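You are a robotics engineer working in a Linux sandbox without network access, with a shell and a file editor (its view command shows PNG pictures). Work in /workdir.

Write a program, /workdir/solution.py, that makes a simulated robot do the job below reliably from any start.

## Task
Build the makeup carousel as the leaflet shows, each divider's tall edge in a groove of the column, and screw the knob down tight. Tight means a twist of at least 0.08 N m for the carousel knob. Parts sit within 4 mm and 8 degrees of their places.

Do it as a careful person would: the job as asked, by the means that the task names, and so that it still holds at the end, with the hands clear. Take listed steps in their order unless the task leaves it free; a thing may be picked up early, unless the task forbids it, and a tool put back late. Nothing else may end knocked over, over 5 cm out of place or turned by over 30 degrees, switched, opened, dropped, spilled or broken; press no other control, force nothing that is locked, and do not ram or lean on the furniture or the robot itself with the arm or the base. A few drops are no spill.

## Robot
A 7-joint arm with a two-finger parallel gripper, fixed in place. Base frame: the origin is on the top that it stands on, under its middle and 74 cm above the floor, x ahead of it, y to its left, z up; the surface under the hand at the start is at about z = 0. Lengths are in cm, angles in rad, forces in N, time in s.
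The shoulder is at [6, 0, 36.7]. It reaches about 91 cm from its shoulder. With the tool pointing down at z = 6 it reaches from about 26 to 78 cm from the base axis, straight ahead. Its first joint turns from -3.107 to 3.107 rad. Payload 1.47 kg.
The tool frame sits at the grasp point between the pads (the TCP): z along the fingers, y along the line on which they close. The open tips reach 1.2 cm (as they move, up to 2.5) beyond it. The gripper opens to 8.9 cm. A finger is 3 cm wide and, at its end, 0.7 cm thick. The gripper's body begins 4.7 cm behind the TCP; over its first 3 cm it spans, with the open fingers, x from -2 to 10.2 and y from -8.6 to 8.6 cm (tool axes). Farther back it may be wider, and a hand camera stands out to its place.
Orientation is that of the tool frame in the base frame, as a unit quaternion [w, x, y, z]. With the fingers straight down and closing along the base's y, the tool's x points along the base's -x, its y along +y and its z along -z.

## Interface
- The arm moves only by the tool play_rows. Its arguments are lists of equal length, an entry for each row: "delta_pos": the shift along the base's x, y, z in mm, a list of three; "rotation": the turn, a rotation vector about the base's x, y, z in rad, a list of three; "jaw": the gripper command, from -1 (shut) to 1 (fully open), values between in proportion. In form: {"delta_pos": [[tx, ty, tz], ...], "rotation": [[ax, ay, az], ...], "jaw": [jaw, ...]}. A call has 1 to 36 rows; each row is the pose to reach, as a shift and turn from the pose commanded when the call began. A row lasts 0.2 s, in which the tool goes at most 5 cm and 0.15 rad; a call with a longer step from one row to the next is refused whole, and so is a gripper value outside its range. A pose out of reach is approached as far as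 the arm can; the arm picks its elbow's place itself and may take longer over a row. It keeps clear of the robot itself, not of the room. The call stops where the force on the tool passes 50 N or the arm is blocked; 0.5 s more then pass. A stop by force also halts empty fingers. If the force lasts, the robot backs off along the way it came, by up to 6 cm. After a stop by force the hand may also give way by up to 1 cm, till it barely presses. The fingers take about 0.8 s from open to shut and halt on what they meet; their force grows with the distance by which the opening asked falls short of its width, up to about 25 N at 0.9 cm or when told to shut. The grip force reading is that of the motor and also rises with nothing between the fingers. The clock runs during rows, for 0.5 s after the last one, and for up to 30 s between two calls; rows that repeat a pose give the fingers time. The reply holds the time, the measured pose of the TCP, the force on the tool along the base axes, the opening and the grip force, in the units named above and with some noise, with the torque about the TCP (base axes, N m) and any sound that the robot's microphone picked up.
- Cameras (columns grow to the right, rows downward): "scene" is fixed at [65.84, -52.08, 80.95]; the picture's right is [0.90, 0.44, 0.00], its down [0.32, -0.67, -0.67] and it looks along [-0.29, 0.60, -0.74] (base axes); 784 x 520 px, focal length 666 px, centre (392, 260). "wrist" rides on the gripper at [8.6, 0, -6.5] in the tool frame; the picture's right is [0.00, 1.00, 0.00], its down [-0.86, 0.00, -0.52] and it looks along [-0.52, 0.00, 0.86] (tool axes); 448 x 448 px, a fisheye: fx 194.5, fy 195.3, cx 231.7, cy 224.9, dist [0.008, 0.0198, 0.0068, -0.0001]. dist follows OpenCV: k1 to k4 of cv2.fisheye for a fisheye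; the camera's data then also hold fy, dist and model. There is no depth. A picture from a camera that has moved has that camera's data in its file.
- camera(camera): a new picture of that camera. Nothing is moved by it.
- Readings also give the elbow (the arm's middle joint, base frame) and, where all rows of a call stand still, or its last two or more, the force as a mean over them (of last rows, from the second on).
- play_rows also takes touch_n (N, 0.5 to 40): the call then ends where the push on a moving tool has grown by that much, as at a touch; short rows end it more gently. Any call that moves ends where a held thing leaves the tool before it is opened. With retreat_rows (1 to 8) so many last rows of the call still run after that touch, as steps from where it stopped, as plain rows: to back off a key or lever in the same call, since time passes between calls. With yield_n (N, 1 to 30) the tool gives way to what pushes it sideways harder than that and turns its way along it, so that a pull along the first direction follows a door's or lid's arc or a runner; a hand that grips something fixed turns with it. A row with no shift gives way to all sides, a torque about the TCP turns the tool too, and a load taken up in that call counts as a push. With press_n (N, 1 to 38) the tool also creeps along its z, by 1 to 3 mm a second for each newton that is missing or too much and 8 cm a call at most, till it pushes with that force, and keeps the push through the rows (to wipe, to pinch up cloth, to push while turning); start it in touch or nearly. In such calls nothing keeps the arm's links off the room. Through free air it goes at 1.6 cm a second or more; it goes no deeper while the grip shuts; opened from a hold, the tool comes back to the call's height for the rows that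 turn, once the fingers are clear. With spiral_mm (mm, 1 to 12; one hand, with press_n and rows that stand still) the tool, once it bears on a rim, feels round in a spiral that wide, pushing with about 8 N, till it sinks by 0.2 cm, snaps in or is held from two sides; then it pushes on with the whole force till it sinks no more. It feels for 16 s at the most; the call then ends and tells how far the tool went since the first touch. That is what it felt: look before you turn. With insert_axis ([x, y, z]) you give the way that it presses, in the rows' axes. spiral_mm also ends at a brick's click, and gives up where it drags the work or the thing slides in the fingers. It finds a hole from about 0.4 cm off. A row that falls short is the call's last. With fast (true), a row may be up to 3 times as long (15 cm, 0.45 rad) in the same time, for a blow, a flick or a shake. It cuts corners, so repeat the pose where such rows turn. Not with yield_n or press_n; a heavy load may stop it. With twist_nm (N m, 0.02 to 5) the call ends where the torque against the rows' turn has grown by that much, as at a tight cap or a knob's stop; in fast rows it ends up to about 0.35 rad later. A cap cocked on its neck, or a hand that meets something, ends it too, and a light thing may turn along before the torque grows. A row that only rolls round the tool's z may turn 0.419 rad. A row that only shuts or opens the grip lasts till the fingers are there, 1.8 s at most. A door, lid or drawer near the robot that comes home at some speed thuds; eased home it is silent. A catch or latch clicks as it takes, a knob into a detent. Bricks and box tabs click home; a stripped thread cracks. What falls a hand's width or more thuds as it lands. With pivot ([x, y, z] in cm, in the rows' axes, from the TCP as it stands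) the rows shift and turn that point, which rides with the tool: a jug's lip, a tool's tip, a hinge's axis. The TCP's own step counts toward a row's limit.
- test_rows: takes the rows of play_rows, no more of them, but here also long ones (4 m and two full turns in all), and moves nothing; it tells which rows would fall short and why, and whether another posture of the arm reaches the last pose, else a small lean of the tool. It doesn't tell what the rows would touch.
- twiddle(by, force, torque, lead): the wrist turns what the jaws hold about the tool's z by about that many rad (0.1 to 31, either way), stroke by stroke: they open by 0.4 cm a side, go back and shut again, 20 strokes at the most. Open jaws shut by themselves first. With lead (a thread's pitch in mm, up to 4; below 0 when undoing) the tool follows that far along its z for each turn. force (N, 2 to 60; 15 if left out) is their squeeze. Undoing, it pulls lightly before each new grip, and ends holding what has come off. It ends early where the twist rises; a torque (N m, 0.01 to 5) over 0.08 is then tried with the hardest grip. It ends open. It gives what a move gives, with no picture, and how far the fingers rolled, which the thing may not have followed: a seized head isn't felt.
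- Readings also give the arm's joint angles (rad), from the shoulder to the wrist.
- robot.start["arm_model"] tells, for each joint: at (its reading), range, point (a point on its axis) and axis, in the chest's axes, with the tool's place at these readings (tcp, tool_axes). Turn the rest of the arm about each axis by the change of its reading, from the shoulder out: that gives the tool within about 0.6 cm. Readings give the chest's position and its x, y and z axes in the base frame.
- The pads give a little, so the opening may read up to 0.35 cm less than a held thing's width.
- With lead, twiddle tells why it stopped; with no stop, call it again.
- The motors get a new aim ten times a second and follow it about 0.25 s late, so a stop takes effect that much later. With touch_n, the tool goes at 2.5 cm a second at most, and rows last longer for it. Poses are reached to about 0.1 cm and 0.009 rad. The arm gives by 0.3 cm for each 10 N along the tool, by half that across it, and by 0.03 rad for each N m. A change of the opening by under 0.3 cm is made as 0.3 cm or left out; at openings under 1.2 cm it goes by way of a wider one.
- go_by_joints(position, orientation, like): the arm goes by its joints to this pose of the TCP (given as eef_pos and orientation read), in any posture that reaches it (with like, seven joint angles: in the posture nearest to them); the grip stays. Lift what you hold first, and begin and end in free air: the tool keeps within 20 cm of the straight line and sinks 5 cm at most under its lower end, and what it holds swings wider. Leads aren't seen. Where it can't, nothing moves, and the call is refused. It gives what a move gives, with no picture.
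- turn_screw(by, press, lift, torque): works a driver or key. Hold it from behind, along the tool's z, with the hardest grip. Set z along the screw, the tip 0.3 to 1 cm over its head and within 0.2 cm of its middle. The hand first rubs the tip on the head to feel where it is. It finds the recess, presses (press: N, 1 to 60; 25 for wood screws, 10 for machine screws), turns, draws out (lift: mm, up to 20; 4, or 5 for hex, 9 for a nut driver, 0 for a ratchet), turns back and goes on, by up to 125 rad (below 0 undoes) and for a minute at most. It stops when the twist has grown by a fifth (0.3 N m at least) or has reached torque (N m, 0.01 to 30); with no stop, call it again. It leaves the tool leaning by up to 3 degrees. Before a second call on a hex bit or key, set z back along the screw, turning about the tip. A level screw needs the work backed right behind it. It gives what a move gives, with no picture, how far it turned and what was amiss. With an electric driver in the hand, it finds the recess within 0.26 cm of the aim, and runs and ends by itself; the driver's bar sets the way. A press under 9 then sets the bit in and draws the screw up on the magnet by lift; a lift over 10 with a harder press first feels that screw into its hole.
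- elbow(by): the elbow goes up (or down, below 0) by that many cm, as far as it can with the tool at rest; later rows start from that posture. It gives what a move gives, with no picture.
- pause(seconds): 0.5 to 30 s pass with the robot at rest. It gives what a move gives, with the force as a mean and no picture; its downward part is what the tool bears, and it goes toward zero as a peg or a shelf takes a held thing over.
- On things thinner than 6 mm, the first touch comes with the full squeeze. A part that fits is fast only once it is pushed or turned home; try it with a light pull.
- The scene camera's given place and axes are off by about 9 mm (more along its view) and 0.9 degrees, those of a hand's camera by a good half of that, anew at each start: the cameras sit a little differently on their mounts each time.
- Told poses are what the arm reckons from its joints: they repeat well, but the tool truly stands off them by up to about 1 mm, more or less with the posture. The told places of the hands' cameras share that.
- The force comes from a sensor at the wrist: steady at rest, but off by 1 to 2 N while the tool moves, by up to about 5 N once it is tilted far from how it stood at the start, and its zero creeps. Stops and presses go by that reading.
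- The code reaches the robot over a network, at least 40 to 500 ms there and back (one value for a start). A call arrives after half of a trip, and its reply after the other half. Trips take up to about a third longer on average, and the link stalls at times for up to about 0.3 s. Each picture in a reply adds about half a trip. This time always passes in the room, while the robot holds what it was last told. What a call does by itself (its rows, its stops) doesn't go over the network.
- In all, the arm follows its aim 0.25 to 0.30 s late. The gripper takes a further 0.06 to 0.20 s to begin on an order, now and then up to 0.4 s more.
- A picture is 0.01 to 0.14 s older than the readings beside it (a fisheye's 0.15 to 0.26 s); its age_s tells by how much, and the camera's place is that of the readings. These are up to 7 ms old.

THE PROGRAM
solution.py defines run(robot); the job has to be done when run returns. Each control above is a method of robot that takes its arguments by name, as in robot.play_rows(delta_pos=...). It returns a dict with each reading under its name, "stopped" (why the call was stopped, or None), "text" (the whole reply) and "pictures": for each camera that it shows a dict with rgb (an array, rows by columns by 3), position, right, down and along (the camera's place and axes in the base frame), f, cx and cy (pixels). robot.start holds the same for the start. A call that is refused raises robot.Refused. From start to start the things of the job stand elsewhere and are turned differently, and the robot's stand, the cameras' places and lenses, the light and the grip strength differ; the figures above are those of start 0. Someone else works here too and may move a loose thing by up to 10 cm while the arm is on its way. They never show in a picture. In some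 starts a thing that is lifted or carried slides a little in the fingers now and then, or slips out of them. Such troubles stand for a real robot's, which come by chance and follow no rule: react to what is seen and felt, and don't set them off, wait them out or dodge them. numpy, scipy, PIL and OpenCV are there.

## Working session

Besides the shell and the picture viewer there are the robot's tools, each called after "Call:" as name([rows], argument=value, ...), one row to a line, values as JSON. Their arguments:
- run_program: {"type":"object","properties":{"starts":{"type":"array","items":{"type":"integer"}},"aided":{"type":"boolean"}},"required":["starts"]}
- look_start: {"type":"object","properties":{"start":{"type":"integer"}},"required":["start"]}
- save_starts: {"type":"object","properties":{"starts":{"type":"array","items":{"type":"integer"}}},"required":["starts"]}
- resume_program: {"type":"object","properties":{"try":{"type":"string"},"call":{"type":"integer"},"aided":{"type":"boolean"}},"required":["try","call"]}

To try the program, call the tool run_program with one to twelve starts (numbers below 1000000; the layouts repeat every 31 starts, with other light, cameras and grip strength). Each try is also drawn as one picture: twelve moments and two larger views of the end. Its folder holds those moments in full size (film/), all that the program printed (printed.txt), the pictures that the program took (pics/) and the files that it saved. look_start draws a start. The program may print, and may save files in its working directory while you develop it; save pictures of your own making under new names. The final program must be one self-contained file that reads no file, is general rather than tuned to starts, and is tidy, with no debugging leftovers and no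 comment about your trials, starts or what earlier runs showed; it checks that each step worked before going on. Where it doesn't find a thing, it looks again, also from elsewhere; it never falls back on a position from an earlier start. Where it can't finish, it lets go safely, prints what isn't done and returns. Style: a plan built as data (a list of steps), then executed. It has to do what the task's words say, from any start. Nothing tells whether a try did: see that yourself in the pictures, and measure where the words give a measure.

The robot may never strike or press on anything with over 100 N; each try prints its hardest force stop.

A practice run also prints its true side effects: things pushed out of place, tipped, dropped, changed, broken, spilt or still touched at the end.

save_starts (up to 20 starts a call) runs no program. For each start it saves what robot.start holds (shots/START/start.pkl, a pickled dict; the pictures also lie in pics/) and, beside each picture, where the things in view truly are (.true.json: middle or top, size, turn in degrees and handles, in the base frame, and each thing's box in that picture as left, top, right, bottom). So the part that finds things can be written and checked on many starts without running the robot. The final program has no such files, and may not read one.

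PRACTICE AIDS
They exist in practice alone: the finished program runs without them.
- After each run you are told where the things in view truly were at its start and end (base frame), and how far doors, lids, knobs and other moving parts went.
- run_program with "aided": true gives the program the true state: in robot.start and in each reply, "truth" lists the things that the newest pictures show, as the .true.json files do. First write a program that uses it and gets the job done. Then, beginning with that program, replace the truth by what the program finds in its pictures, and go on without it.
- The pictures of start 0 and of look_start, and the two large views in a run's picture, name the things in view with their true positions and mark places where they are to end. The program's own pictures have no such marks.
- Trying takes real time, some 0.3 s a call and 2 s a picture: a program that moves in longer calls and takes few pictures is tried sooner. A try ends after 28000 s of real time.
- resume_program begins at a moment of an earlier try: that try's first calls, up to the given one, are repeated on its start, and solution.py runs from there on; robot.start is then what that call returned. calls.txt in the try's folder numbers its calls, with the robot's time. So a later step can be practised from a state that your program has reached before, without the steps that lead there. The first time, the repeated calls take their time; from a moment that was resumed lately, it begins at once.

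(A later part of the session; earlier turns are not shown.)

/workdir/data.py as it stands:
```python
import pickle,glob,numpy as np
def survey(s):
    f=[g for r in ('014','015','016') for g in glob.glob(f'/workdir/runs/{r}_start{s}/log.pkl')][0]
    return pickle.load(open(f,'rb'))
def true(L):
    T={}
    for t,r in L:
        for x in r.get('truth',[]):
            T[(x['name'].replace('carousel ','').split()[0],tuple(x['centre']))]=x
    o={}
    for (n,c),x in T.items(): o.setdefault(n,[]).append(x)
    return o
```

```bash
cd /workdir && cat src/a_base.py src/b_parts.py src/f_arm.py src/g_room.py
```

```text
"""Builds the makeup carousel: large dish, column, three dividers, small dish, knob.

Everything is found with the wrist camera, whose mount is first calibrated on the round parts.
Lengths are in cm, angles in rad, forces in N. A part's frame has its origin in the middle of its
underside and z up; a divider's origin is the lower end of its tall edge, with x along the plate.
"""
import contextlib
import copy
import itertools
from dataclasses import dataclass

import cv2
import numpy as np
from scipy import ndimage
from scipy.optimize import least_squares
from scipy.spatial import ConvexHull
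from scipy.spatial.transform import Rotation

UP = np.array([0.0, 0.0, 1.0])
SHOULDER = np.array([6.0, 0.0, 36.7])


class Trouble(Exception):
    """Something did not turn out as intended."""


class Slipped(Trouble):
    """The held part has left the fingers."""


# ---------------------------------------------------------------- geometry

def wrap(angle):
    return (angle + np.pi) % (2 * np.pi) - np.pi


def heading(angle):
    return np.array([np.cos(angle), np.sin(angle), 0.0])


def turn(vector):
    return Rotation.from_rotvec(vector).as_matrix()


def turn_between(first, second):
    return Rotation.from_matrix(second @ first.T).as_rotvec()


def flat(vector):
    return float(np.hypot(vector[0], vector[1]))


def unit(vector):
    return vector / np.linalg.norm(vector, axis=-1, keepdims=True)


def bearing(point):
    return np.arctan2(point[1] - SHOULDER[1], point[0] - SHOULDER[0])


def pointing_down(yaw, pitch=0.0):
    """Tool axes with x along yaw; a positive pitch swings the fingers toward x."""
    return turn(UP * yaw) @ np.diag([1.0, -1.0, -1.0]) @ turn([0, pitch, 0])


def circle(radius, height, count=72):
    """Points and anticlockwise tangents of a level circle round the z axis."""
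    angles = np.arange(count) * 2 * np.pi / count
    spokes = np.c_[np.cos(angles), np.sin(angles), np.zeros(count)]
    return spokes * radius + UP * height, np.cross(UP, spokes)


class Pose:
    def __init__(self, position=(0, 0, 0), axes=None):
        self.p = np.array(position, float)
        self.R = np.eye(3) if axes is None else np.array(axes, float)

    @staticmethod
    def upright(x, y, z=0.0, yaw=0.0):
        return Pose([x, y, z], turn(UP * yaw))

    @property
    def yaw(self):
        """Direction of x over the table, taken from y so that a pitch leaves it alone."""
        return np.arctan2(self.R[1, 1], self.R[0, 1]) - np.copysign(np.pi / 2, self.R[2, 2])

    def __matmul__(self, other):
        return Pose(self.p + self.R @ other.p, self.R @ other.R)

    def __call__(self, points):
        return np.asarray(points, float) @ self.R.T + self.p

    def inverse(self):
        return Pose(-self.R.T @ self.p, self.R.T)

    def shifted(self, shift):
        return Pose(self.p + shift, self.R)

    def at_height(self, z):
        return Pose([self.p[0], self.p[1], z], self.R)

    def moved(self, six):
        """This pose after a shift and a turn on the spot, both given in the base's axes."""
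        return Pose(self.p + six[:3], turn(six[3:]) @ self.R)

    def nudged(self, six):
        """This pose after a shift and a turn, both given in its own axes."""
        return self @ Pose(six[:3], turn(six[3:6]))


# ---------------------------------------------------------------- the parts

@dataclass(eq=False)
class Part:
    name: str
    colour: str
    corners: np.ndarray     # of its convex hull
    radius: float = 0.0     # of its top edge, if it is round
    height: float = 0.0

    @property
    def middle(self):
        return (self.corners.min(0) + self.corners.max(0)) / 2


def round_part(name, colour, *rings):
    corners = np.vstack([circle(radius, height, 36)[0] for radius, height in rings])
    return Part(name, colour, corners, *rings[-1])


def flat_part(name, colour, profile, thickness):
    corners = np.array([(x, y, z) for x, z in profile for y in (-thickness / 2, thickness / 2)])
    return Part(name, colour, corners, height=corners[:, 2].max())


FOOT = round_part("foot", "gold", (7.55, 0), (7.55, 0.8))
LARGE_DISH = round_part("large dish", "white", (9.5, 0), (9.5, 2.8))
COLUMN = round_part("column", "gold", (2.0, 0), (2.0, 10))
SMALL_DISH = round_part("small dish", "white", (6.1, 0), (6.1, 2.4))
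KNOB = round_part("knob", "gold", (1.15, 0), (1.5, 1.3), (1.5, 3.0), (1.2, 3.3))
DIVIDER = flat_part("divider", "pink", [(0, 0), (8.2, 0), (8.2, 5.0), (8.0, 6.1), (7.5, 7.1), (6.7, 7.9),
                                        (5.7, 8.45), (2.5, 9.6), (0, 9.6)], 0.4)
LEAFLET = Part("leaflet", "white", np.array([(0, -21, 0), (0, 21, 0), (13.4, 21, 26.5), (13.4, -21, 26.5)]))
BLOCK = flat_part("block", "gold", [(1.1, -0.6), (7.1, -0.6), (7.1, 1.6), (1.1, 1.6)], 5.0)   # round one divider
ROD_TIP = round_part("rod", "steel", (0.3, 14.3))
GROOVES = np.radians([0, 120, -120])
SEATS = {LARGE_DISH: 1.8, COLUMN: 2.2, DIVIDER: 2.2, SMALL_DISH: 12.2, KNOB: 13.8}    # heights of undersides
SLOT_FLOOR = 0.6        # of the block in which the dividers stand


def box_points(low, high):
    """Points on the faces of a box, at most 1.2 apart, and on its middle lines."""
    ticks = [np.linspace(a, b, 2 * int(np.ceil((b - a) / 2.4)) + 1) for a, b in zip(low, high)]
    points = np.stack(np.meshgrid(*ticks), -1).reshape(-1, 3)
    return points[((points == low) | (points == high)).any(1)]


def finger_retreat(width):
    """How far the fingers draw back as they open."""
    return 1.25 * (width / 8.9) ** 3


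def finger_points(width):
    """The tip, the root and the links of one finger at that opening, in the tool's frame."""
    half, back = width / 2, finger_retreat(width)
    return [box_points([-1.5, half, 0.5 - back], [1.5, half + 0.7, 2.45 - back]),
            box_points([-1.5, half, -2.5 - back], [1.5, half + 1.5, 0.6 - back]),
            box_points([-1.8, half, -6], [1.8, max(half + 4.2, 5), -2.2 - back])]


def hand_points(width):
    """Points on the fingers, the gripper, the camera and the wrist, in the tool's frame."""
    finger = np.vstack(finger_points(width))
    return np.vstack([finger, finger * [1, -1, 1],
                      box_points([-3.5, -5.5, -13], [3.5, 5.5, -4.4]),
                      box_points([-5.5, -2.5, -13], [-3.5, 2.5, -8]),
                      box_points([4, -3, -11], [12, 3, -5.3]),
                      box_points([-4.5, -4.5, -25], [4.5, 4.5, -15])])

# ---------------------------------------------------------------- the arm

WRIST_LENGTH, WRIST_OFFSET, WRIST_REACH = 24.7, 7.6, 64.2
NEAREST_WRIST = 21.5    # from the shoulder's axis
MAX_TWIST = 2.9         # of the tool's x from the direction away from the base


def twist_of(tool):
    return wrap(tool.yaw - bearing(tool.p))


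def wrist_of(tool):
    return tool([0, 0, -WRIST_LENGTH])


def overreach(tool):
    """How far a pose lies outside the arm's range: above 0 too far out, below 0 too near."""
    to_shoulder = SHOULDER - wrist_of(tool)
    along = to_shoulder @ tool.R[:, 2]
    across = np.linalg.norm(to_shoulder - along * tool.R[:, 2]) - WRIST_OFFSET
    return max(np.hypot(along, across) - WRIST_REACH, 0) + min(flat(to_shoulder) - NEAREST_WRIST, 0)


def within_reach(tool):
    for _ in range(4):
        tool = tool.shifted(-overreach(tool) * heading(bearing(tool.p)))
    return tool


def blend(start, goal, share):
    return Pose(start.p + share * (goal.p - start.p), turn(share * turn_between(start.R, goal.R)) @ start.R)


def eased(distance, angle, step):
    """Shares of a way, one for each row, that start and end gently."""
    count = int(np.ceil(1.6 * max(distance / step, angle / 0.135, 0.6)))
    return (1 - np.cos(np.pi * np.arange(1, count + 1) / count)) / 2


def line(start, goal, step):
    angle = np.linalg.norm(turn_between(start.R, goal.R))
    return [blend(start, goal, share) for share in eased(np.linalg.norm(goal.p - start.p), angle, step)]


def crossing(start, goal, height, step):
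    """A level way from over one pose to over another that keeps the last joint within its range."""
    twists = np.array([twist_of(start), twist_of(goal)])
    leans = [Pose(axes=turn(-UP * pose.yaw) @ pose.R) for pose in (start, goal)]
    nearest = min(flat(start.p - SHOULDER), flat(goal.p - SHOULDER), 30)
    swing = abs(twists[1] - twists[0]) + 1.3 * abs(wrap(bearing(goal.p) - bearing(start.p)))
    swing += np.linalg.norm(turn_between(leans[0].R, leans[1].R))
    poses = []
    for share in [0, *eased(1.2 * flat(goal.p - start.p), swing, step)]:
        point = start.p + share * (goal.p - start.p)
        point += heading(bearing(point)) * max(nearest - flat(point - SHOULDER), 0)
        axes = turn(UP * (bearing(point) + np.interp(share, [0, 1], twists))) @ blend(*leans, share).R
        poses.append(within_reach(Pose(point, axes).at_height(height)))
    return poses


class Arm:
    """The robot's controls in terms of poses. Rows count from the commanded pose, which is tracked."""

    def __init__(self, robot):
        self.robot = robot
        self.reading = robot.start
        self.aim = self.pose
        self.jaw = 1.0
        self.mount = np.zeros(6)
        self.told_camera = self.pose.inverse() @ self.view(robot.start).told

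    @property
    def pose(self):
        w, x, y, z = self.reading["orientation"]
        return Pose(self.reading["eef_pos"], Rotation.from_quat([x, y, z, w]).as_matrix())

    @property
    def width(self):
        return self.reading["width"]

    @property
    def force(self):
        return np.array(self.reading["wrist_force"])

    @property
    def camera(self):
        """Where the camera sits in the tool's frame."""
        return self.told_camera.nudged(self.mount).p

    @property
    def elbow_swing(self):
        """How far the elbow has wandered sideways from the line to the wrist."""
        return abs((self.reading["elbow"] - SHOULDER) @ heading(bearing(wrist_of(self.pose)) + np.pi / 2))

    def look(self):
        self.play([self.aim])
        return self.view(self.robot.camera(camera="wrist"))

    def view(self, reply):
        return View(reply["pictures"]["wrist"], self.pose, self.width, self.mount)

    def play(self, poses, **options):
        """Runs through the poses, one a row; tells whether the tool got to the last one."""
        while poses:
            turns = [turn_between(self.aim.R, pose.R) for pose in poses[:36]]
            turns = list(itertools.takewhile(lambda vector: np.linalg.norm(vector) < 3, turns))
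            batch, poses = poses[:len(turns)], poses[len(turns):]
            self.reading = self.robot.play_rows(
                delta_pos=[(10 * (pose.p - self.aim.p)).tolist() for pose in batch],
                rotation=[vector.tolist() for vector in turns], jaw=[self.jaw] * len(batch), **options)
            self.aim = batch[-1]
            if self.reading["stopped"] or np.linalg.norm(self.pose.p - self.aim.p) > 1:
                self.take_over(self.reading)
                return False
        return True

    def move(self, goal, step=3.0):
        if not self.play(line(self.aim, goal, step)):
            raise Trouble(f"the arm was stopped ({self.reading['stopped']})")

    def feel(self, shift, force, step=0.4):
        """Goes straight on until it meets that force; tells whether it did."""
        start, goal = self.aim, self.aim.shifted(shift)
        count = int(np.ceil(np.linalg.norm(shift) / step))
        if self.play([blend(start, goal, (row + 1) / count) for row in range(count)], touch_n=force):
            return False
        on_line = blend(start, goal, (self.pose.p - start.p) @ shift / (shift @ shift))
        if np.linalg.norm(on_line.p - self.pose.p) < 0.3:
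            self.aim = on_line
        return True

    def press(self, force):
        """Pushes down, giving way sideways, until the tool sinks no more."""
        for _ in range(5):
            before = self.pose.p[2]
            self.play([self.aim] * 12, press_n=force, yield_n=2, insert_axis=[0, 0, -1])
            self.aim = self.pose
            if self.pose.p[2] > before - 0.4:
                return

    def settle(self, point, target, axes, tolerance=0.025):
        """Brings a point of the tool's frame over a target more exactly than one move does."""
        goal = Pose(target - axes @ point, axes)
        self.move(goal, 1.5)
        for _ in range(8):
            error = (target - self.pose(point)) * [1, 1, 0]
            if flat(error) < tolerance:
                return
            goal = goal.shifted(0.4 * error)
            self.play([goal.shifted(0.3 * UP), goal])

    def open_to(self, width):
        self.jaw = float(np.clip(width / 4.45 - 1, -1, 1))
        self.play([self.aim])

    def jump(self, goal):
        """Goes by the joints, ending with the elbow straight over the line to the wrist."""
        x, y, z, w = Rotation.from_matrix(goal.R).as_quat()
        posture = [bearing(wrist_of(goal)), 0, 0, 2, 0, 1.2, -twist_of(goal)]
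        self.take_over(self.robot.go_by_joints(position=goal.p.tolist(), orientation=[w, x, y, z], like=posture))

    def twiddle(self, **options):
        """Turns what lies between the fingers; tells whether the twist rose to the torque asked for."""
        self.take_over(self.robot.twiddle(**options))
        self.jaw = float(np.clip(self.width / 4.45 - 1, -1, 1))
        return "twist" in (self.reading["stopped"] or "")

    def take_over(self, reading):
        """Goes on from where a call has left the tool."""
        self.reading = reading
        self.aim = self.pose
        if "left the tool" in (reading["stopped"] or ""):
            raise Slipped("it slipped out of the fingers")

# ---------------------------------------------------------------- what stands where

def outside(excess):
    return np.linalg.norm(np.maximum(excess, 0), axis=-1) + np.minimum(excess.max(-1), 0)


def box_gaps(points, low, high):
    return outside(np.maximum(low - points, points - high))


def cylinder_gaps(points, radius, height):
    return outside(np.c_[np.hypot(points[:, 0], points[:, 1]) - radius, abs(points[:, 2] - height / 2) - height / 2])


@dataclass(eq=False)
class Thing:
    part: Part
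    pose: Pose

    @property
    def middle(self):
        return self.pose(self.part.middle)

    @property
    def corners(self):
        return self.pose(self.part.corners)

    @property
    def standing(self):
        return self.pose.R[2, 2] > 1 - 1e-9

    def gaps(self, points):
        """The distance of each point from this thing, below 0 inside it."""
        local, part = self.pose.inverse()(points), self.part
        if part is DIVIDER:
            sides = ConvexHull(part.corners[:, [0, 2]]).equations
            return outside(np.c_[(local[:, [0, 2]] @ sides[:, :2].T + sides[:, 2]).max(1), abs(local[:, 1]) - 0.2])
        if not part.radius:
            return box_gaps(local, part.corners.min(0), part.corners.max(0))
        solid = cylinder_gaps(local, part.corners[:, 0].max(), part.height)
        if part.colour != "white":
            return solid
        return np.maximum(solid, -cylinder_gaps(local - 0.4 * UP, part.radius - 0.3, 20))


class Room:
    """The things that the hand has to keep clear of."""

    def __init__(self):
        self.leaflet = None
        self.foot = None
        self.block = []
        self.loose = []
        self.built = []     # with poses relative to the foot
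        self.places = [np.zeros(2)]     # where things have been seen to stand: there is table between them

    def carousel(self):
        return [Thing(FOOT, self.foot)] + [Thing(thing.part, self.foot @ thing.pose) for thing in self.built]

    def add(self, thing):
        self.loose.append(thing)
        self.places.append(thing.middle[:2])
        if thing.part is DIVIDER and thing.standing and thing.pose.p[2] > SLOT_FLOOR / 2:
            self.block.append(Thing(BLOCK, thing.pose))

    def fixture_gaps(self, points):
        """Distances from the robot's stand, the leaflet and the wall behind it."""
        gaps = [box_gaps(points, [-14.3, -13.3, 6.8], [14.3, 22.3, 10.2]), cylinder_gaps(points - [6, 0, 0], 8, 45)]
        if self.leaflet is not None:
            behind, beside, height = self.leaflet.inverse()(points).T
            gaps += [outside(np.c_[0.45 * height - 0.89 * behind, abs(beside) - 21, height - 26.5]), 21 - behind]
        return np.min(gaps, axis=0)

    def gaps(self, points, without=()):
        """Distances from everything but the things named; FOOT stands for the whole carousel."""
        gaps = [self.fixture_gaps(points)]
        things = [thing for thing in self.loose + self.block if thing not in without]
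        if self.foot is not None and FOOT not in without:
            gaps.append(cylinder_gaps(points - self.foot.p, 0.8, ROD_TIP.height))
            things += self.carousel()
        gaps += [thing.gaps(points) - 0.4 * (thing.part is DIVIDER) for thing in things]    # or it slips between points
        return np.min(gaps, axis=0)

    def clearance(self, points, without=()):
        return self.gaps(points, without).min()

    def beyond(self, point):
        """How far a point lies outside the part of the table that is known to be there."""
        return max((ConvexHull(self.places, qhull_options="QJ").equations @ np.r_[point[:2], 1]).max(), 0)

    def has_space_for(self, part, pose):
        """Rules out drawings on the leaflet, and pieces of the robot or of other things."""
        others = [thing for thing in self.loose if thing.part is part] + [FOOT] * (part is FOOT)
        return self.clearance(pose([part.middle]), others) > (0.3 if part.colour == "pink" else 1.0)

    def blank_out(self, view, part, point):
        """The view without the things that could be taken for the part, or could hide it at that point."""
        things = self.loose + self.block + self.carousel()[bool(self.built):]
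        reach = np.linalg.norm(point - view.camera.p) - 1.5
        blanked = [thing for thing in things if thing.part.colour == part.colour
                   or thing.part is not LARGE_DISH and np.linalg.norm(thing.middle - view.camera.p) < reach]
        bodies = [thing.corners for thing in blanked]
        if self.leaflet is not None:
            face = np.linspace(np.linspace(*LEAFLET.corners[:2], 7), np.linspace(*LEAFLET.corners[:1:-1], 7), 5)
            bodies += [self.leaflet(face[i:i + 2, j:j + 2].reshape(-1, 3)) for i in range(4) for j in range(6)]
        return view.without(bodies, [thing.corners for thing in things if thing.part is SMALL_DISH and thing not in blanked])
```

```bash
cd /workdir && cat src/h_scout.py src/e_search.py
```

```text
# ---------------------------------------------------------------- moving about and finding things

SURVEY_HEIGHT, SIGHT_HEIGHT = 40.0, 18.5
CLEAR_HEIGHT = ROD_TIP.height + 1.6     # the hand travels above this
CARRY_HEIGHT = CLEAR_HEIGHT + 1.0       # and what it holds above this
COUNTS = {LARGE_DISH: 1, COLUMN: 1, DIVIDER: 3, SMALL_DISH: 1, KNOB: 1}


class Scout:
    """Moves the hand about the table and keeps track of what stands where."""

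    def __init__(self, robot):
        self.arm = Arm(robot)
        self.room = Room()
        self.held = None    # with its pose in the tool's frame
        self.random = np.random.default_rng(0)
        scene = robot.start["pictures"]["scene"]
        self.workplace = scene["position"] - np.array(scene["along"]) * scene["position"][2] / scene["along"][2]

    # -- moving

    def body(self):
        points = hand_points(self.arm.width)
        return points if self.held is None else np.vstack([points, self.held.corners])

    def lifted(self, tool):
        """The pose, raised until the hand and its load are above everything that stands on the table."""
        lack = CLEAR_HEIGHT - tool(self.body())[:, 2].min()
        if self.held is not None:
            lack = max(lack, CARRY_HEIGHT - tool(self.held.corners)[:, 2].min())
        return tool.shifted(max(lack, 0) * UP)

    def cross(self, goal):
        """Up, across at the lowest height that is clear, and down to the goal; tells whether it got there."""
        arm, body, step = self.arm, self.body(), 4.0 if self.held is None else 3.0
        lowest = max(self.lifted(pose).p[2] for pose in (arm.aim, goal))
        for height in np.arange(lowest, max(lowest + 1, 46), 2.5):
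            way = crossing(arm.aim, goal, height, step)
            if min(self.room.clearance(pose(body)) for pose in way) > 1.2:
                break
        rise = line(arm.aim, way[0], step) if way[0].p[2] > arm.aim.p[2] + 0.1 else []
        descent = line(way[-1], goal, step) if np.linalg.norm(way[-1].p - goal.p) > 0.01 else []
        arrived = arm.play(rise + way + descent)
        if arm.reading["stopped"]:
            raise Trouble(f"the arm was stopped on its way ({arm.reading['stopped']})")
        return arrived

    def straighten_arm(self, goal):
        """Brings the elbow back over the line to the wrist, high up in free air short of the goal."""
        gate = self.lifted(goal).shifted(6 * UP)
        gate = self.free_pose(gate.shifted(heading(bearing(gate.p)) * (40 - flat(wrist_of(gate) - SHOULDER))))
        self.cross(gate)
        note("straighten", round(self.arm.elbow_swing, 1))  #dev
        self.arm.jump(gate)

    def travel(self, goal):
        """Goes over everything to above the goal, and feels its way down from there."""
        arm, goal = self.arm, within_reach(goal)
        above = within_reach(self.lifted(goal))
        cramped = flat(wrist_of(goal) - SHOULDER) < 29
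        swing = arm.elbow_swing + 10 * np.linalg.norm(turn_between(arm.aim.R, goal.R)) * cramped
        if swing > (7 if cramped else 16 if self.held is None else 24):
            self.straighten_arm(above)
        if not self.cross(above):
            self.straighten_arm(above)
            if not self.cross(above):
                raise Trouble("the arm does not get there")
        if above.p[2] > goal.p[2] + 0.05 and arm.feel(goal.p - above.p, 5, 0.5):
            raise Trouble("the hand met something on its way down")

    def free_pose(self, pose):
        """The pose, brought within reach and raised until the hand is clear there."""
        body, pose = self.body(), self.lifted(pose)
        while self.room.clearance(within_reach(pose)(body)) < 1.2 and pose.p[2] < SURVEY_HEIGHT:
            pose = pose.shifted(UP)
        return within_reach(pose)

    def sight_pose(self, point, axes, height=SIGHT_HEIGHT):
        """The tool's pose with the camera straight over the point."""
        return self.free_pose(Pose(point - axes @ self.arm.camera, axes).at_height(height))

    def look_from(self, pose):
        self.travel(pose)
        return self.arm.look()

    # -- finding

    def twists(self):
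        return np.array([2.1, 0, -2.1]) * np.copysign(1, twist_of(self.arm.aim))

    def station(self, point, height):
        away = np.clip(flat(point - SHOULDER), 34, 50 if self.room.leaflet is None else 64)
        return (SHOULDER + away * heading(bearing(point))) * [1, 1, 0] + UP * height

    def survey(self, point, height=SURVEY_HEIGHT):
        """Three views from round a point."""
        centre = self.station(point, height)
        yaws = bearing(centre) + self.twists()
        return [self.look_from(self.free_pose(Pose(centre + 4 * heading(yaw), pointing_down(yaw)))) for yaw in yaws]

    def stations(self):
        """Places from which to look over the table, the likeliest first."""
        centre = self.station(self.workplace, 0)
        outward, sideways = heading(bearing(centre)), heading(bearing(centre) + np.pi / 2)
        return [centre + 18 * shift for shift in (0, sideways - outward / 2, -sideways - outward / 2, outward)]

    def spot(self, views, part, span=55, base=0.0):
        """Poses at which these views show the part standing."""
        centre = np.mean([view.tool.p for view in views], axis=0)
        guesses = divider_guesses(views, centre, span) if part is DIVIDER else round_guesses(views, part, centre, span, base)
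        return [pose for pose in best_matches(views, part, guesses) if base or self.room.has_space_for(part, pose)]

    def spot_dividers(self, views):
        """From afar they merge into one pink patch, so that patch gets a survey of its own."""
        centre = np.mean([view.tool.p for view in views], axis=0)
        patches = sorted(blobs(views, DIVIDER, centre, 55, 5.0), key=lambda blob: -blob[2])
        points = [np.r_[middle, 0] for middle, _, _ in patches]
        points = [point for point in points if self.room.has_space_for(DIVIDER, Pose(point))]
        if not points:
            return []
        near = np.mean([point for point in points if flat(point - points[0]) < 13], axis=0)
        return self.spot(self.survey(near, 26), DIVIDER, 25)

    def missing(self):
        known = [thing.part for thing in self.room.loose + self.room.built]
        return [part for part, count in COUNTS.items() if known.count(part) < count]

    def take_stock(self, views):
        """Enters those of the missing parts that the views show."""
        for part in self.missing():
            for pose in (self.spot_dividers(views) if part is DIVIDER else self.spot(views, part))[:COUNTS[part]]:
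                if all(flat(pose(part.middle) - thing.middle) > 3 for thing in self.room.loose):
                    self.room.add(Thing(part, pose))

    def get_bearings(self):
        """Finds the leaflet and the foot, calibrates the camera over the foot and finds the other parts."""
        arm, room = self.arm, self.room
        arm.move(arm.aim.at_height(SURVEY_HEIGHT), 4)
        first = self.station(self.workplace, SURVEY_HEIGHT)
        self.cross(Pose(first, turn(UP * (bearing(first) - bearing(arm.aim.p))) @ arm.aim.R))
        yaw = bearing(first) + self.twists()[0]
        arm.jump(Pose(first + 4 * heading(yaw), pointing_down(yaw)))
        for station in self.stations()[:1] + self.stations():
            arm.mount = np.zeros(6)
            views = self.survey(station)
            room.leaflet = room.leaflet or find_leaflet(views, station, 60)
            feet = self.spot(views, FOOT)
            if feet and self.calibrate(views, feet[0]):
                break
        else:
            raise Trouble("the foot was not found")
        room.places.append(room.foot.p[:2])
        self.take_stock(views)
        for station in [room.foot.p, *self.stations()[1:]]:
            if self.missing():
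                self.take_stock(self.survey(station))
        note("stock", [(t.part.name, np.round(t.middle, 1).tolist()) for t in room.loose])  #dev

    def calibrate(self, views, foot):
        """Works out the camera's mount from the foot, its rod and the dishes; tells whether all agrees."""
        arm, room = self.arm, self.room
        room.foot = foot
        marks = [(FOOT, foot)] + [(part, pose) for part in (LARGE_DISH, SMALL_DISH) for pose in self.spot(views, part)[:1]]
        axes = [pointing_down(bearing(foot.p) + twist) for twist in self.twists()]
        middling = [self.look_from(self.sight_pose(foot.p - 5 * axes[0][:, 0], axes[0], 30)),
                    self.look_from(self.sight_pose(foot.p + 3 * axes[0][:, 0], axes[0], 21))]
        seen = views + middling
        arm.mount, (room.foot, *_), share = calibrate(seen, [(*mark, seen) for mark in marks], arm.mount, (14, 8, 4, 2, 1.5), 0.3)
        note("rough", np.round(arm.mount, 3), share)  #dev
        close = [self.look_from(self.sight_pose(room.foot.p, each)) for each in axes]
        marks = [(FOOT, room.foot, middling + close), (ROD_TIP, room.foot, close)]
        arm.mount, (room.foot, _), share = calibrate(seen + close, marks, arm.mount, (3, 2, 1.5), 1.0)
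        note("fine", np.round(arm.mount, 3), share, np.round(room.foot.p, 2))  #dev
        views += middling
        return share > 0.7 and min(likeness([view], FOOT, room.foot) for view in close) > 0.6

    def spot_fallen(self, views, part, centre, span):
        """(likeness, pose) of the best match for the part, standing or not, that is no other known thing."""
        views = [self.room.blank_out(view, part, centre) for view in views]
        step = span / 45
        points = np.mgrid[-span:span:step, -span:span:step, 0.3:15:step].reshape(3, -1).T + centre * [1, 1, 0]
        seen = np.ma.masked_invalid([view.sample(view.shade(part), points) for view in views])
        points = points[(seen.mean(0).filled(0) > 0.8) & (seen.count(0) >= 2)]
        points = points[self.room.fixture_gaps(points) > 0.3]
        if not len(points):
            return 0.0, None
        guesses = fallen_guesses(views, part, self.random.choice(points, 320), self.random)
        poses = [fit_outline(views, part, guess, TUMBLING, (4, 2, 2)) for guess in guesses]
        standing = self.spot(views, part, span + 8)
        matches = [(likeness(views, part, pose) + 0.03 * (pose in standing), pose) for pose in poses + standing]
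        note("matches", [(round(s, 2), np.round(p(part.middle), 1).tolist(), round(p.R[2, 2], 2)) for s, p in sorted(matches, key=lambda m: -m[0])[:3]])  #dev
        return max(matches, key=lambda match: match[0])

    def search(self, part, last_seen):
        """Looks for a lost part: first round where it was last seen, then all over the table."""
        self.arm.open_to(8.9)
        for station in [last_seen, *self.stations()]:
            score, pose = self.spot_fallen(self.survey(station, 36), part, np.r_[station[:2], 15], 45)
            if score > 0.3:
                middle = pose(part.middle)
                score, pose = self.spot_fallen(self.survey(middle, 22 + middle[2] / 2), part, middle, 12)
                if score > 0.5:
                    return Thing(part, pose if pose.R[2, 2] == 1 else rested(part, pose))
        raise Trouble(f"the {part.name} was not found")

    def examine(self, view, thing):
        """The thing's exact pose from a view from above, or None if it isn't there any more."""
        pose = fit_outline([view], thing.part, thing.pose)
        note("examine", thing.part.name, np.round(pose(thing.part.middle) - thing.middle, 2), round(likeness([view], thing.part, pose), 2))  #dev
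        if likeness([view], thing.part, pose) < 0.5:
            return None
        if thing.part is DIVIDER or not thing.standing:
            return pose
        if thing.part is COLUMN:
            exact, share = fit_column(view, pose)
        else:
            exact, share = fit_rim(view, thing.part, pose, FLOATING[:3] if thing.part.colour == "white" else SLIDING)
        note("   exact", np.round(exact.p, 2), np.round(exact.p - pose.p, 2), round(share, 2))  #dev
        return exact.at_height(pose.p[2]) if share > 0.6 and abs(exact.p[2] - pose.p[2]) < 0.6 else None

# ---------------------------------------------------------------- searching the table

GRID_STEP = 0.4


def table_map(views, part, centre, span, height):
    """A grid over the table, and per view how much each of its points has the part's colour."""
    ticks = np.arange(-span, span, GRID_STEP)
    grid = np.stack(np.meshgrid(ticks + centre[0], ticks + centre[1], [height]), -1)[:, :, 0]
    return grid, np.ma.masked_invalid([view.sample(view.shade(part), grid) for view in views])


def blobs(views, part, centre, span, height):
    """Middle, long direction and area of each patch in which most views see the part's colour."""
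    grid, seen = table_map(views, part, centre, span, height)
    agreed = (seen.mean(0).filled(0) > 0.75) & (seen.count(0) >= min(2, len(views)))
    labels, count = ndimage.label(agreed, np.ones((3, 3)))
    for label in range(1, count + 1):
        points = grid[labels == label][:, :2]
        if len(points) >= 5:
            long_way = np.linalg.eigh(np.cov(points.T))[1][:, 1]
            yield points.mean(0), np.arctan2(long_way[1], long_way[0]), len(points) * GRID_STEP ** 2


def round_guesses(views, part, centre, span, base=0.0):
    """Upright poses at the places where a disc of the part's size and colour stands out best."""
    grid, seen = table_map(views, part, centre, span, base + part.height / 2)
    distance = GRID_STEP * np.hypot(*np.mgrid[-32:33, -32:33])
    body = (distance > part.radius - 4.3) & (distance < 0.9 * part.radius)
    border = (distance > part.radius + 1) & (distance < part.radius + 2.5)
    colour = np.ma.masked_where(seen.count(0) < min(2, len(views)), seen.mean(0))
    score = (cv2.filter2D(colour.filled(0), -1, body / body.sum(), borderType=cv2.BORDER_CONSTANT)
             - cv2.filter2D(colour.filled(0.5), -1, border / border.sum()))
    peaks = (score == ndimage.maximum_filter(score, 9)) & (score > 0.25)
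    return [Pose([x, y, base]) for x, y, _ in grid[peaks][np.argsort(-score[peaks])[:6]]]


def divider_guesses(views, centre, span):
    for middle, direction, area in blobs(views, DIVIDER, centre, span, 5.0):
        if area < 25:
            for yaw in (direction, direction + np.pi):
                yield Pose.upright(*middle, SLOT_FLOOR, yaw) @ Pose([-4.1, 0, 0])


def best_matches(views, part, guesses):
    """The guesses, fitted, that look like the part: best first, and one for each place."""
    fitted = [fit_outline(views, part, guess) for guess in guesses]
    matches = []
    for score, pose in sorted(((likeness(views, part, pose), pose) for pose in fitted), key=lambda pair: -pair[0]):
        if score > 0.45 and all(flat(pose(part.middle) - other(part.middle)) > 3 for other in matches):
            matches.append(pose)
    return matches


def find_leaflet(views, centre, span):
    """Finds the leaflet by its lower edge: white behind it, bare table before it and beside it."""
    grid, seen = table_map(views, LEAFLET, centre, span, 1.0)
    white = (seen.mean(0) - 0.5).filled(0).astype(np.float32)
    y, x = GRID_STEP * np.mgrid[-72:73, -72:73]
    best = (-np.inf, None)
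    for yaw in np.arange(0, 2 * np.pi, 0.05):
        behind, beside = x * np.cos(yaw) + y * np.sin(yaw), abs(y * np.cos(yaw) - x * np.sin(yaw))
        face = (beside < 20.5) & (behind > 0.5) & (behind < 4)
        front = (beside < 21) & (behind < -0.5) & (behind > -3)
        ends = (beside > 22) & (beside < 27) & (behind > 0) & (behind < 3)
        kernel = face / face.sum() - 0.6 * front / front.sum() - 0.4 * ends / ends.sum()
        score = cv2.filter2D(white, -1, kernel.astype(np.float32), borderType=cv2.BORDER_CONSTANT)
        if score.max() > best[0]:
            best = (score.max(), Pose.upright(*grid[np.unravel_index(score.argmax(), score.shape)][:2], 0, yaw))
    return best[1] if best[0] > 0.55 else None


def surface(part, count, random):
    """Points spread over a part's hull, and the hull's normals there."""
    hull = ConvexHull(part.corners)
    faces = part.corners[hull.simplices]
    areas = np.linalg.norm(np.cross(faces[:, 1] - faces[:, 0], faces[:, 2] - faces[:, 0]), axis=1)
    chosen = np.searchsorted(np.cumsum(areas), (np.arange(count) + 0.5) / count * areas.sum())
    return np.einsum("nk,nkj->nj", random.dirichlet([1, 1, 1], count), faces[chosen]), hull.equations[chosen, :3]


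def rested(part, pose):
    """The pose, laid exactly on the table if the part nearly lies on it with one of its faces."""
    normals = ConvexHull(part.corners).equations[:, :3] @ pose.R.T
    lowest = normals[normals[:, 2].argmin()]
    if lowest[2] < -0.994 and pose(part.corners)[:, 2].min() < 0.5:
        axes = turn(np.cross(lowest, -UP)) @ pose.R
        pose = Pose(pose(part.middle) - axes @ part.middle, axes)
        return pose.shifted(-UP * pose(part.corners)[:, 2].min())
    return pose.shifted(-UP * min(pose(part.corners)[:, 2].min(), 0))


def fallen_guesses(views, part, seeds, random):
    """Poses of any attitude, bred from the seed points, whose silhouettes cover the most of the part's colour."""
    points, normals = surface(part, 120, random)
    gains = [np.where(view.clear, view.shade(part) - 0.5, 0).astype(np.float32) for view in views]

    def cover(middles, axes):
        placed = (points - part.middle) @ axes.transpose(0, 2, 1) + middles[:, None]
        total = 0
        for view, gain in zip(views, gains):
            sights = placed - view.camera.p
            areas = abs((sights @ axes * normals).sum(2)) / np.linalg.norm(sights, axis=2) ** 3
            total += (cv2.remap(gain, view.pixels(placed).astype(np.float32), None, cv2.INTER_LINEAR) * areas).sum(1)
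        return total

    def on_table(middles, axes):
        lowest = (axes[:, 2] @ (part.corners - part.middle).T).min(1) + middles[:, 2]
        return middles - np.outer(np.minimum(lowest, 0), UP)

    axes = turn(random.normal(0, 2, (len(seeds), 3)))
    middles = on_table(seeds, axes)
    scores = cover(middles, axes)
    for spread in np.geomspace(1, 0.08, 6):
        for _ in range(25):
            tried_axes = turn(random.normal(0, 0.4 * spread, middles.shape)) @ axes
            tried = on_table(middles + random.normal(0, 0.8 * spread, middles.shape), tried_axes)
            tried_scores = cover(tried, tried_axes)
            better = tried_scores > scores
            middles[better], axes[better], scores[better] = tried[better], tried_axes[better], tried_scores[better]
        best = np.argsort(-scores)[:max(len(scores) // 2, 8)]
        middles, axes, scores = middles[best], axes[best], scores[best]
    return [Pose(middle - each @ part.middle, each) for middle, each in zip(middles, axes)]
```

```bash
cd /workdir && cat x3.py x4.py sm.sh nt.sh build.py ed.py; cat tmp/job.json; ls runs | tail -20
```

```text
def _truth(part,near):
    for n,k,r in devlog.LOG[::-1][:1]:
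        T=[t for t in r.get('truth',[]) if part.name.split()[-1] in t['name'] and part.name.split()[0] in t['name']]
        if T: return min(T,key=lambda t:np.linalg.norm(t['centre']-near))
def _wrap(name):
    old=getattr(Builder,name)
    def f(self,view,*a):
        try: return old(self,view,*a)
        finally:
            if self.held:
                exp=self.arm.pose(self.held.middle); t=_truth(self.held.part,exp)
                if t: note('   TRUE-EST',self.held.part.name,np.round((t['centre']-exp)@self.arm.pose.R,2),'tilt',t['tilt'])
    setattr(Builder,name,f)
_wrap('see_held'); _wrap('see_tip')
_search=Builder.search
def search(self,part,near):
    th=None
    try:
        th=_search(self,part,near); return th
    finally:
        for n,k,r in devlog.LOG[::-1][:40]:
            T=[t for t in r.get('truth',[]) if part.name.split()[-1] in t['name'] and part.name.split()[0] in t['name']]
            if T: note('RESTING',part.name,[(t['centre'],t['tilt'],t['foot_top_z']) for t in T],'EST',th and (np.round(th.middle,2),np.round(th.pose.R[2],2))); break
Builder.search=search
exec(open('/workdir/x3.py').read())
import json,zlib
JOB=json.load(open('/workdir/tmp/job.json'))
def run(robot):
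    """practice harness: lets go of a part on purpose and sees whether the recovery gets it back"""
    B=Builder(robot); arm=B.arm
    rng=np.random.default_rng(zlib.crc32(robot.start['pictures']['wrist']['rgb'].tobytes())+JOB.get('seed',0))
    try:
        B.get_bearings()
        k=JOB['step']
        for st in PLAN[:k]: B.carry_out(*st)
        part=PLAN[k][2]; src=B.loose(part)[0].middle
        if JOB.get('only'):
            first=B.loose(part)[0]; others=[t for t in B.room.loose if t.part is part and t is not first]; ol=B.loose
            B.loose=lambda p: [t for t in ol(p) if t not in others] or [B.room.add(B.search(p,B.room.foot.p)) or B.room.loose[-1]]
        for n in range(JOB['n']+1):
            B.carry_out('hold %d'%n,Builder.take,part)
            hide=[]
            if n: print('recovered',n,B.misses); note('RECOVERED',n)
            if n==JOB['n']: break
            try:
                if n and JOB.get('home',1):
                    B.travel(B.free_pose(home))
                else: home=arm.aim
                top=B.lifted(arm.aim); z=rng.uniform(home.p[2]+5,top.p[2])
                off=rng.normal(0,1,3)*[1,1,0]*rng.choice(JOB.get('off',[.15,.5,2]))
                arm.move(top); arm.move(Pose(top.p+off,turn(rng.normal(0,JOB.get('tilt',.02),3))@top.R).at_height(z if flat(off)<.5 else top.p[2]))
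                note('DROP at',np.round(off,1),round(arm.pose(B.held.pose.p)[2],1))
                arm.open_to(arm.width+.6)
            except Slipped: pass
            B.misses=0
            try: B.recover(Slipped())
            except Trouble as e: print('recover:',e); note('TROUBLE',e)
        if JOB.get('finish'):
            for st in PLAN[k:k+JOB['finish']]: B.carry_out(*st)
            print('finished')
    except (Trouble,robot.Refused) as e: print('GAVE UP',e)
#!/bin/bash
# sm.sh RUNPREFIX : troubles and odd events of all starts of a run
for d in /workdir/runs/$1*; do echo "== $(basename $d)"; grep "TROUBLE\|CRASH\|REFUSED\|RESTING\|shift foot\|put down\|load\|DROP\|RECOVERED\|plumb\|] drag \|gripped 8" $d/notes.txt | sed 's/ t[0-9]* p[0-9]*\]/]/; s/  */ /g; s/array//g; s/RESTING divider.*EST (/EST (/' | uniq -f1 | cut -c1-${2:-150} | head -${3:-30}; done
#!/bin/bash
# nt.sh run from to : notes between call numbers
awk -v a=$2 -v b=$3 '{n=substr($1,2)+0} n>=a && n<=b' /workdir/runs/$1/notes.txt | grep -v "   tip\|   exact\|draw out 0" | sed 's/ t[0-9]* p[0-9]*\]/]/; s/np.float32//g; s/  */ /g' | cut -c1-${4:-170}
import glob,sys,re
src='\n'.join(open(f).read().rstrip('\n')+'\n' for f in sorted(glob.glob('/workdir/src/*.py')))
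if 'final' in sys.argv:
    src='\n'.join(l for l in src.split('\n') if not l.endswith('#dev'))
else:
    src+='\n\nimport sys; sys.path.insert(0,"/workdir")\nfrom devlog import note, wrap_run\nimport devlog\n'
    if len(sys.argv)>1: src+=open(sys.argv[1]).read()
    src+='\nrun=wrap_run(run)\n'
open('/workdir/solution.py','w').write(src); compile(src,'solution.py','exec'); print(src.count('\n'),'lines')
def sub(f,a,b,c=1):
    f='/workdir/src/'+f
    import glob; f=glob.glob(f+'*')[0]
    s=open(f).read(); assert a in s,(f,a); open(f,'w').write(s.replace(a,b,c))
def cut(f,a,b,new):
    """replace from the start of a up to the start of b"""
    import glob; f=glob.glob('/workdir/src/'+f+'*')[0]
    s=open(f).read(); i=s.index(a); j=s.index(b,i) if b else len(s); open(f,'w').write(s[:i]+new+s[j:])
{"step":2,"n":4}
025_start29
025_start30
025_start5
025_start7
025_start8
026_start13
026_start15
026_start16
026_start20
027_start12
027_start13
027_start14
027_start15
027_start16
027_start20
028_start13
029_start13
029_start15
029_start17
029_start20
```

```bash
cd /workdir && ./nt.sh 029_start13 142 315 200; echo; ./nt.sh 029_start17 145 226 200
```

```text
[142] matches [((0.96), [26.7, 20.0, 6.0], (0.83)), ((0.96), [26.7, 20.0, 6.0], (0.83)), ((0.96), [26.7, 20.0, 6.0], (0.83))]
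[142] RESTING divider [([23.0, 26.3, 5.4], 0, [0.6, 10.2]), ([25.3, 22.3, 5.4], 5, [0.6, 10.2]), ([26.7, 20.0, 6.0], 35, [1.9, 10.0])] EST (array([26.68, 20.03, 5.98]), array([-0. , 0.56, 0.83]))
[142] STEP hold 1
[142] grasp divider -5.82 (0, 4.1, 3.8) 0.94 False False twist 1.36
[145] straighten 3.6
[149] examine divider [0. 0.02 0. ] 0.67
[153] hover [-0.05 0. 0. ] 0.73
[155] gripped 8.25 [ 0.02 -0.03 0.04]
[156] spot [41.7 48.2 4.1] 12.2 0.94
[160] << play_rows out of reach, approached as far as the arm can: row 1 (row 1: the arm is stretched; short by 0.3 cm and 0.0 rad)
[160] put down [40.99 43.91 3.04] [0.006 0.003 1. ]
[163] grasp divider 2.68 (-3.6, 0, 7.0) 0.0 True False twist -2.76
[165] << play_rows out of reach, approached as far as the arm can: row 8 (row 8: the arm is stretched; short by 0.5 cm and 0.07 rad)
[166] << play_rows out of reach, approached as far as the arm can: row 9 (row 9: joint 6 at its end (1 is at the shoulder); short by 0.5 cm and 0.07 rad)
[166] straighten 0.0
[170] examine divider [-0.11 -0.88 -0. ] 0.31
[180] matches [((0.98), [46.7, 46.3, 0.3], (0.02)), ((0.98), [46.7, 46.3, 0.3], (0.02)), ((0.98), [46.7, 46.3, 0.3], (0.02))]
[189] matches [((0.98), [46.7, 46.2, 0.2], (0.0)), ((0.98), [46.7, 46.2, 0.2], (0.0)), ((0.98), [46.7, 46.2, 0.2], (0.01))]
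[189] RESTING divider [([23.0, 26.3, 5.4], 0, [0.6, 10.2]), ([25.3, 22.3, 5.4], 5, [0.6, 10.2]), ([46.6, 46.2, 0.2], 90, [0.0, 0.4])] EST (array([46.68, 46.21, 0.2 ]), array([0., 1., 0.]))
[189] TROUBLE the divider was no longer where it had been
[191] STEP hold 1
[191] grasp divider -6.37 (0, -4.1, 3.8) -1.57 False True twist 1.99
[196] examine divider [-0.01 -0. 0. ] 0.97
[200] hover [-0.04 0.03 0. ] 0.98
[204] gripped 8.25 [-0.01 0.02 -0. ]
[205] spot [37.7 50.9 1.6] 11.6 0.0
[209] put down [42.15 54.25 0.36] [0.002 1. 0.006]
[212] grasp divider -3.12 (0, 4.1, 3.8) 1.41 False True twist 1.94
[217] examine divider [0.14 0.08 0. ] 0.97
[221] hover [-0.04 0.04 0. ] 0.91
[225] gripped 8.25 [-0.03 0.04 0.02]
[226] grasp divider -4.01 (3.6, 0, 7.0) 0.0 False False twist 0.08
[226] grasp divider -3.94 (3.6, 0, 7.0) 0.0 False False twist -0.16
[226] grasp divider -0.27 (-3.6, 0, 7.0) 0.0 True False twist 2.75
[228] << play_rows stopped in row 29: the held thing left the tool; the commanded pose is now the measured one
[228] TROUBLE it slipped out of the fingers
[241] matches [((0.92), [25.0, 52.6, 0.3], (0.04)), ((0.92), [25.0, 52.6, 0.3], (0.05)), ((0.92), [25.0, 52.6, 0.3], (0.04))]
[250] matches [((0.97), [25.0, 52.6, 0.2], (0.02)), ((0.97), [25.0, 52.6, 0.2], (0.02)), ((0.97), [25.0, 52.6, 0.2], (0.02))]
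[250] RESTING divider [([23.0, 26.3, 5.4], 0, [0.6, 10.2]), ([25.3, 22.3, 5.4], 5, [0.6, 10.2]), ([24.9, 52.5, 0.2], 90, [0.0, 0.4])] EST (array([24.99, 52.55, 0.2 ]), array([-0., 1., 0.]))
[250] STEP hold 1
[250] grasp divider -inf
[250] grasp divider -0.25 (-3.6, 0, 7.0) 0.16 True False twist -0.31
[252] straighten 1.4
[256] examine divider [-0.33 0.37 0. ] 0.75
[260] hover [-0.83 -0.26 0. ] 0.38
[260] TROUBLE the divider has moved
[262] STEP hold 1
[262] grasp divider -inf
[262] grasp divider -0.54 (-3.6, 0, 7.0) 0.31 True False twist -0.33
[266] examine divider [0.25 0.18 0. ] 0.66
[270] hover [-0.81 -0.27 -0. ] 0.5
[270] TROUBLE the divider has moved
[275] carousel large dish [-0.03 -0.04 0.05] 1.0 0.85
[275] column [0.02 0.05 2.2 ] -0.1 0.91
[275] STEP hold 1
[275] grasp divider -inf
[275] grasp divider -0.38 (-3.6, 0, 7.0) 0.0 True False twist -0.29
[277] straighten 0.8
[281] examine divider [-0.08 -0.15 0. ] 0.47
[291] matches [((0.81), [26.1, 22.9, 6.7], (0.86)), ((0.79), [25.6, 22.6, 7.0], (0.99)), ((0.78), [25.5, 22.5, 6.9], (1.0))]
[300] matches [((0.84), [25.1, 22.2, 5.8], (-0.09)), ((0.84), [25.1, 22.2, 5.8], (-0.08)), ((0.83), [25.1, 22.2, 5.8], (-0.08))]
[300] RESTING divider [([23.0, 26.3, 5.4], 0, [0.6, 10.2]), ([25.3, 22.3, 5.4], 5, [0.6, 10.2]), ([24.9, 52.5, 0.2], 90, [0.0, 0.4])] EST (array([25.14, 22.18, 5.76]), array([ 0.99, -0.06, -0.09]))
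[300] TROUBLE the divider was no longer where it had been
[302] STEP hold 1
[302] grasp divider -inf
[302] grasp divider -inf
[302] grasp divider -0.29 (-3.6, 0, 7.0) 0.0 True False twist -0.47
[304] straighten 1.1
[308] examine divider [0.01 0.06 0. ] 0.94
[312] hover [-0.1 -0.13 -0. ] 0.76
[314] gripped 0.4 [ 0. -0.02 0. ]
[315] RECOVERED 1

[145] matches [((0.87), [55.0, -4.4, 4.3], (-0.01)), ((0.87), [54.9, -4.4, 4.3], (-0.01)), ((0.87), [54.9, -4.4, 4.4], (-0.01))]
[145] RESTING divider [([55.0, -4.4, 4.1], 90, [0.0, 8.2]), ([55.2, -19.6, 5.4], 0, [0.6, 10.2]), ([60.2, -20.4, 5.4], 0, [0.6, 10.2])] EST (array([54.96, -4.37, 4.1 ]), array([ 1., -0., -0.]))
[145] STEP hold 1
[145] grasp divider -4.08 (-3.6, 0, 7.0) 1.26 False False twist 1.45
[149] examine divider [ 0.11 -0.1 0. ] 0.75
[153] hover [-0.1 0.07 0. ] 0.71
[155] gripped 0.4 [-0.29 -0.04 -0.37]
[156] spot [35.2 21.1 7.4] 12.7 1.26
[160] put down [ 3.875e+01 1.861e+01 -3.000e-02] [0.005 0.004 1. ]
[163] grasp divider 2.83 (-3.6, 0, 7.0) 0.0 True False twist -1.18
[167] examine divider [ 1.98 -1.76 0. ] 0.12
[177] matches [((0.96), [32.6, 16.5, 0.5], (0.03)), ((0.96), [32.6, 16.5, 0.5], (0.03)), ((0.96), [32.6, 16.5, 0.5], (0.03))]
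[186] matches [((0.94), [32.6, 16.4, 0.4], (0.01)), ((0.94), [32.6, 16.4, 0.4], (0.01)), ((0.94), [32.6, 16.4, 0.4], (0.01))]
[186] RESTING divider [([32.5, 16.5, 0.2], 90, [0.0, 0.4]), ([55.2, -19.6, 5.4], 0, [0.6, 10.2]), ([60.2, -20.4, 5.4], 0, [0.6, 10.2])] EST (array([32.61, 16.41, 0.2 ]), array([ 0., -1., 0.]))
[186] TROUBLE the divider was no longer where it had been
[188] STEP hold 1
[188] grasp divider -4.17 (0, -4.1, 3.8) 1.41 False True twist -2.71
[192] examine divider [-0.01 0.08 0. ] 0.91
[196] hover [-0.11 -0.04 0. ] 0.79
[200] gripped 8.24 [-0.27 -0.1 -0.01]
[201] grasp divider -0.03 (-3.6, 0, 7.0) 0.0 True False twist 0.22
[208] put down leaning [-0.29 -0.08 -0.03] twist -1.4
[211] grasp divider 0.03 (-3.6, 0, 7.0) 0.0 True False twist 0.22
[214] straighten 19.1
[218] examine divider [-0.28 -0.13 0. ] 0.94
[222] hover [-0.15 -0.11 0. ] 0.81
[224] gripped 0.4 [ 0.01 0.07 -0.01]
[225] RECOVERED 1
```

```bash
cd /workdir && cat show.py pv.py; sed -n 1,60p lib.py
```

```text
import pickle,numpy as np,sys
L=pickle.load(open(f'runs/{sys.argv[1]}/log.pkl','rb'))
a,b=int(sys.argv[2]),int(sys.argv[3])
for i,(n,k,r) in enumerate(L):
    if a<=i<=b:
        if n=='camera':
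            if len(sys.argv)>4: print(i,'camera',[(t['name'][-8:],t['centre'],t.get('foot_top_z')) for t in r.get('truth',[]) if sys.argv[4] in t['name']])
        else: print(i,n[:4],len(k.get('jaw',[])),{x:y for x,y in k.items() if x not in('delta_pos','rotation','jaw')} or '',r['eef_pos'],r['width'],'F',r['wrist_force'],'M',r['moment'],(r['stopped'] or '')[:150],r.get('heard',''))
"""pv.py out cols scale run:call[:crop] ... -> montage of logged wrist pictures"""
import sys,pickle,cv2,numpy as np
def pic(run,i,cam='wrist'):
    L=pickle.load(open(f'/workdir/runs/{run}/log.pkl','rb'))
    return cv2.imdecode(L[i][2]['pictures'][cam]['rgb'],1)[...,::-1]
if __name__=='__main__':
    cols,scale=int(sys.argv[1]),float(sys.argv[2]); ims=[]
    for a in sys.argv[3:]:
        p=a.split(':'); im=pic(p[0],int(p[1]))
        if len(p)>2: x0,y0,x1,y1=map(int,p[2].split(',')); im=im[y0:y1,x0:x1]
        ims.append(cv2.resize(im,None,fx=scale,fy=scale,interpolation=cv2.INTER_CUBIC))
    while len(ims)%cols: ims.append(ims[0]*0)
    cv2.imwrite('/workdir/tmp/o.png',np.vstack([np.hstack(ims[i:i+cols]) for i in range(0,len(ims),cols)]))
from data import *; from mont import mont
import glob as _g
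for _f in sorted(_g.glob('/workdir/src/*.py')): exec(compile(open(_f).read(),_f,'exec'))
from dev import q2R
def toolof(r): return Pose(r['eef_pos'],q2R(r['orientation']))
def views(L,tags,mount=np.zeros(6)):
    return [View(r['pictures']['wrist'],toolof(r['last']),r['last']['width'],mount) for t,r in L if t in tags]
def tpose(t,part):
    y=np.radians(t['yaw']); P=Pose.upright(*t['centre'][:2],t['foot_top_z'][0],y)
    if part is DIVIDER: P=P@Pose([-4.1,0,0])
    return P
def draw(v,items,scale=2,img=None):
    im=cv2.resize((v.rgb if img is None else np.dstack([img*255]*3)).astype(np.uint8)[...,::-1],None,fx=scale,fy=scale,interpolation=cv2.INTER_CUBIC)
    for P in items:
        for u in v.pixels(P): cv2.circle(im,tuple(np.round(((u+.5)*scale-.5)*16).astype(int).tolist()),12,(0,255,0),-1,cv2.LINE_AA,4)
    return im
import re as _re
class Run:
    def __init__(s,name):
        s.name=name; s.L=pickle.load(open(f'/workdir/runs/{name}/log.pkl','rb')); s.notes=open(f'/workdir/runs/{name}/notes.txt').read().split('\n')
        m=[l for l in s.notes if '] fine [' in l]
        s.mount=np.array(m[-1].split('fine [')[1].split(']')[0].split(),float) if m else np.zeros(6)
    def view(s,i):
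        r=s.L[i][2]; p=dict(r['pictures']['wrist']); p['rgb']=cv2.imdecode(p['rgb'],1)
        return View(p,toolof(r['last']),r['last']['width'],s.mount)
    def calls(s,text): return [int(l[1:].split()[0]) for l in s.notes if text in l]
    def truth(s,i,name,near=None):
        T=[t for t in s.L[i][2].get('truth',[]) if name.split()[-1] in t['name'] and name.split()[0] in t['name']]
        if near is None: return T
        return min(T,key=lambda t:np.linalg.norm(np.array(t['centre'])-near)) if T else None
```

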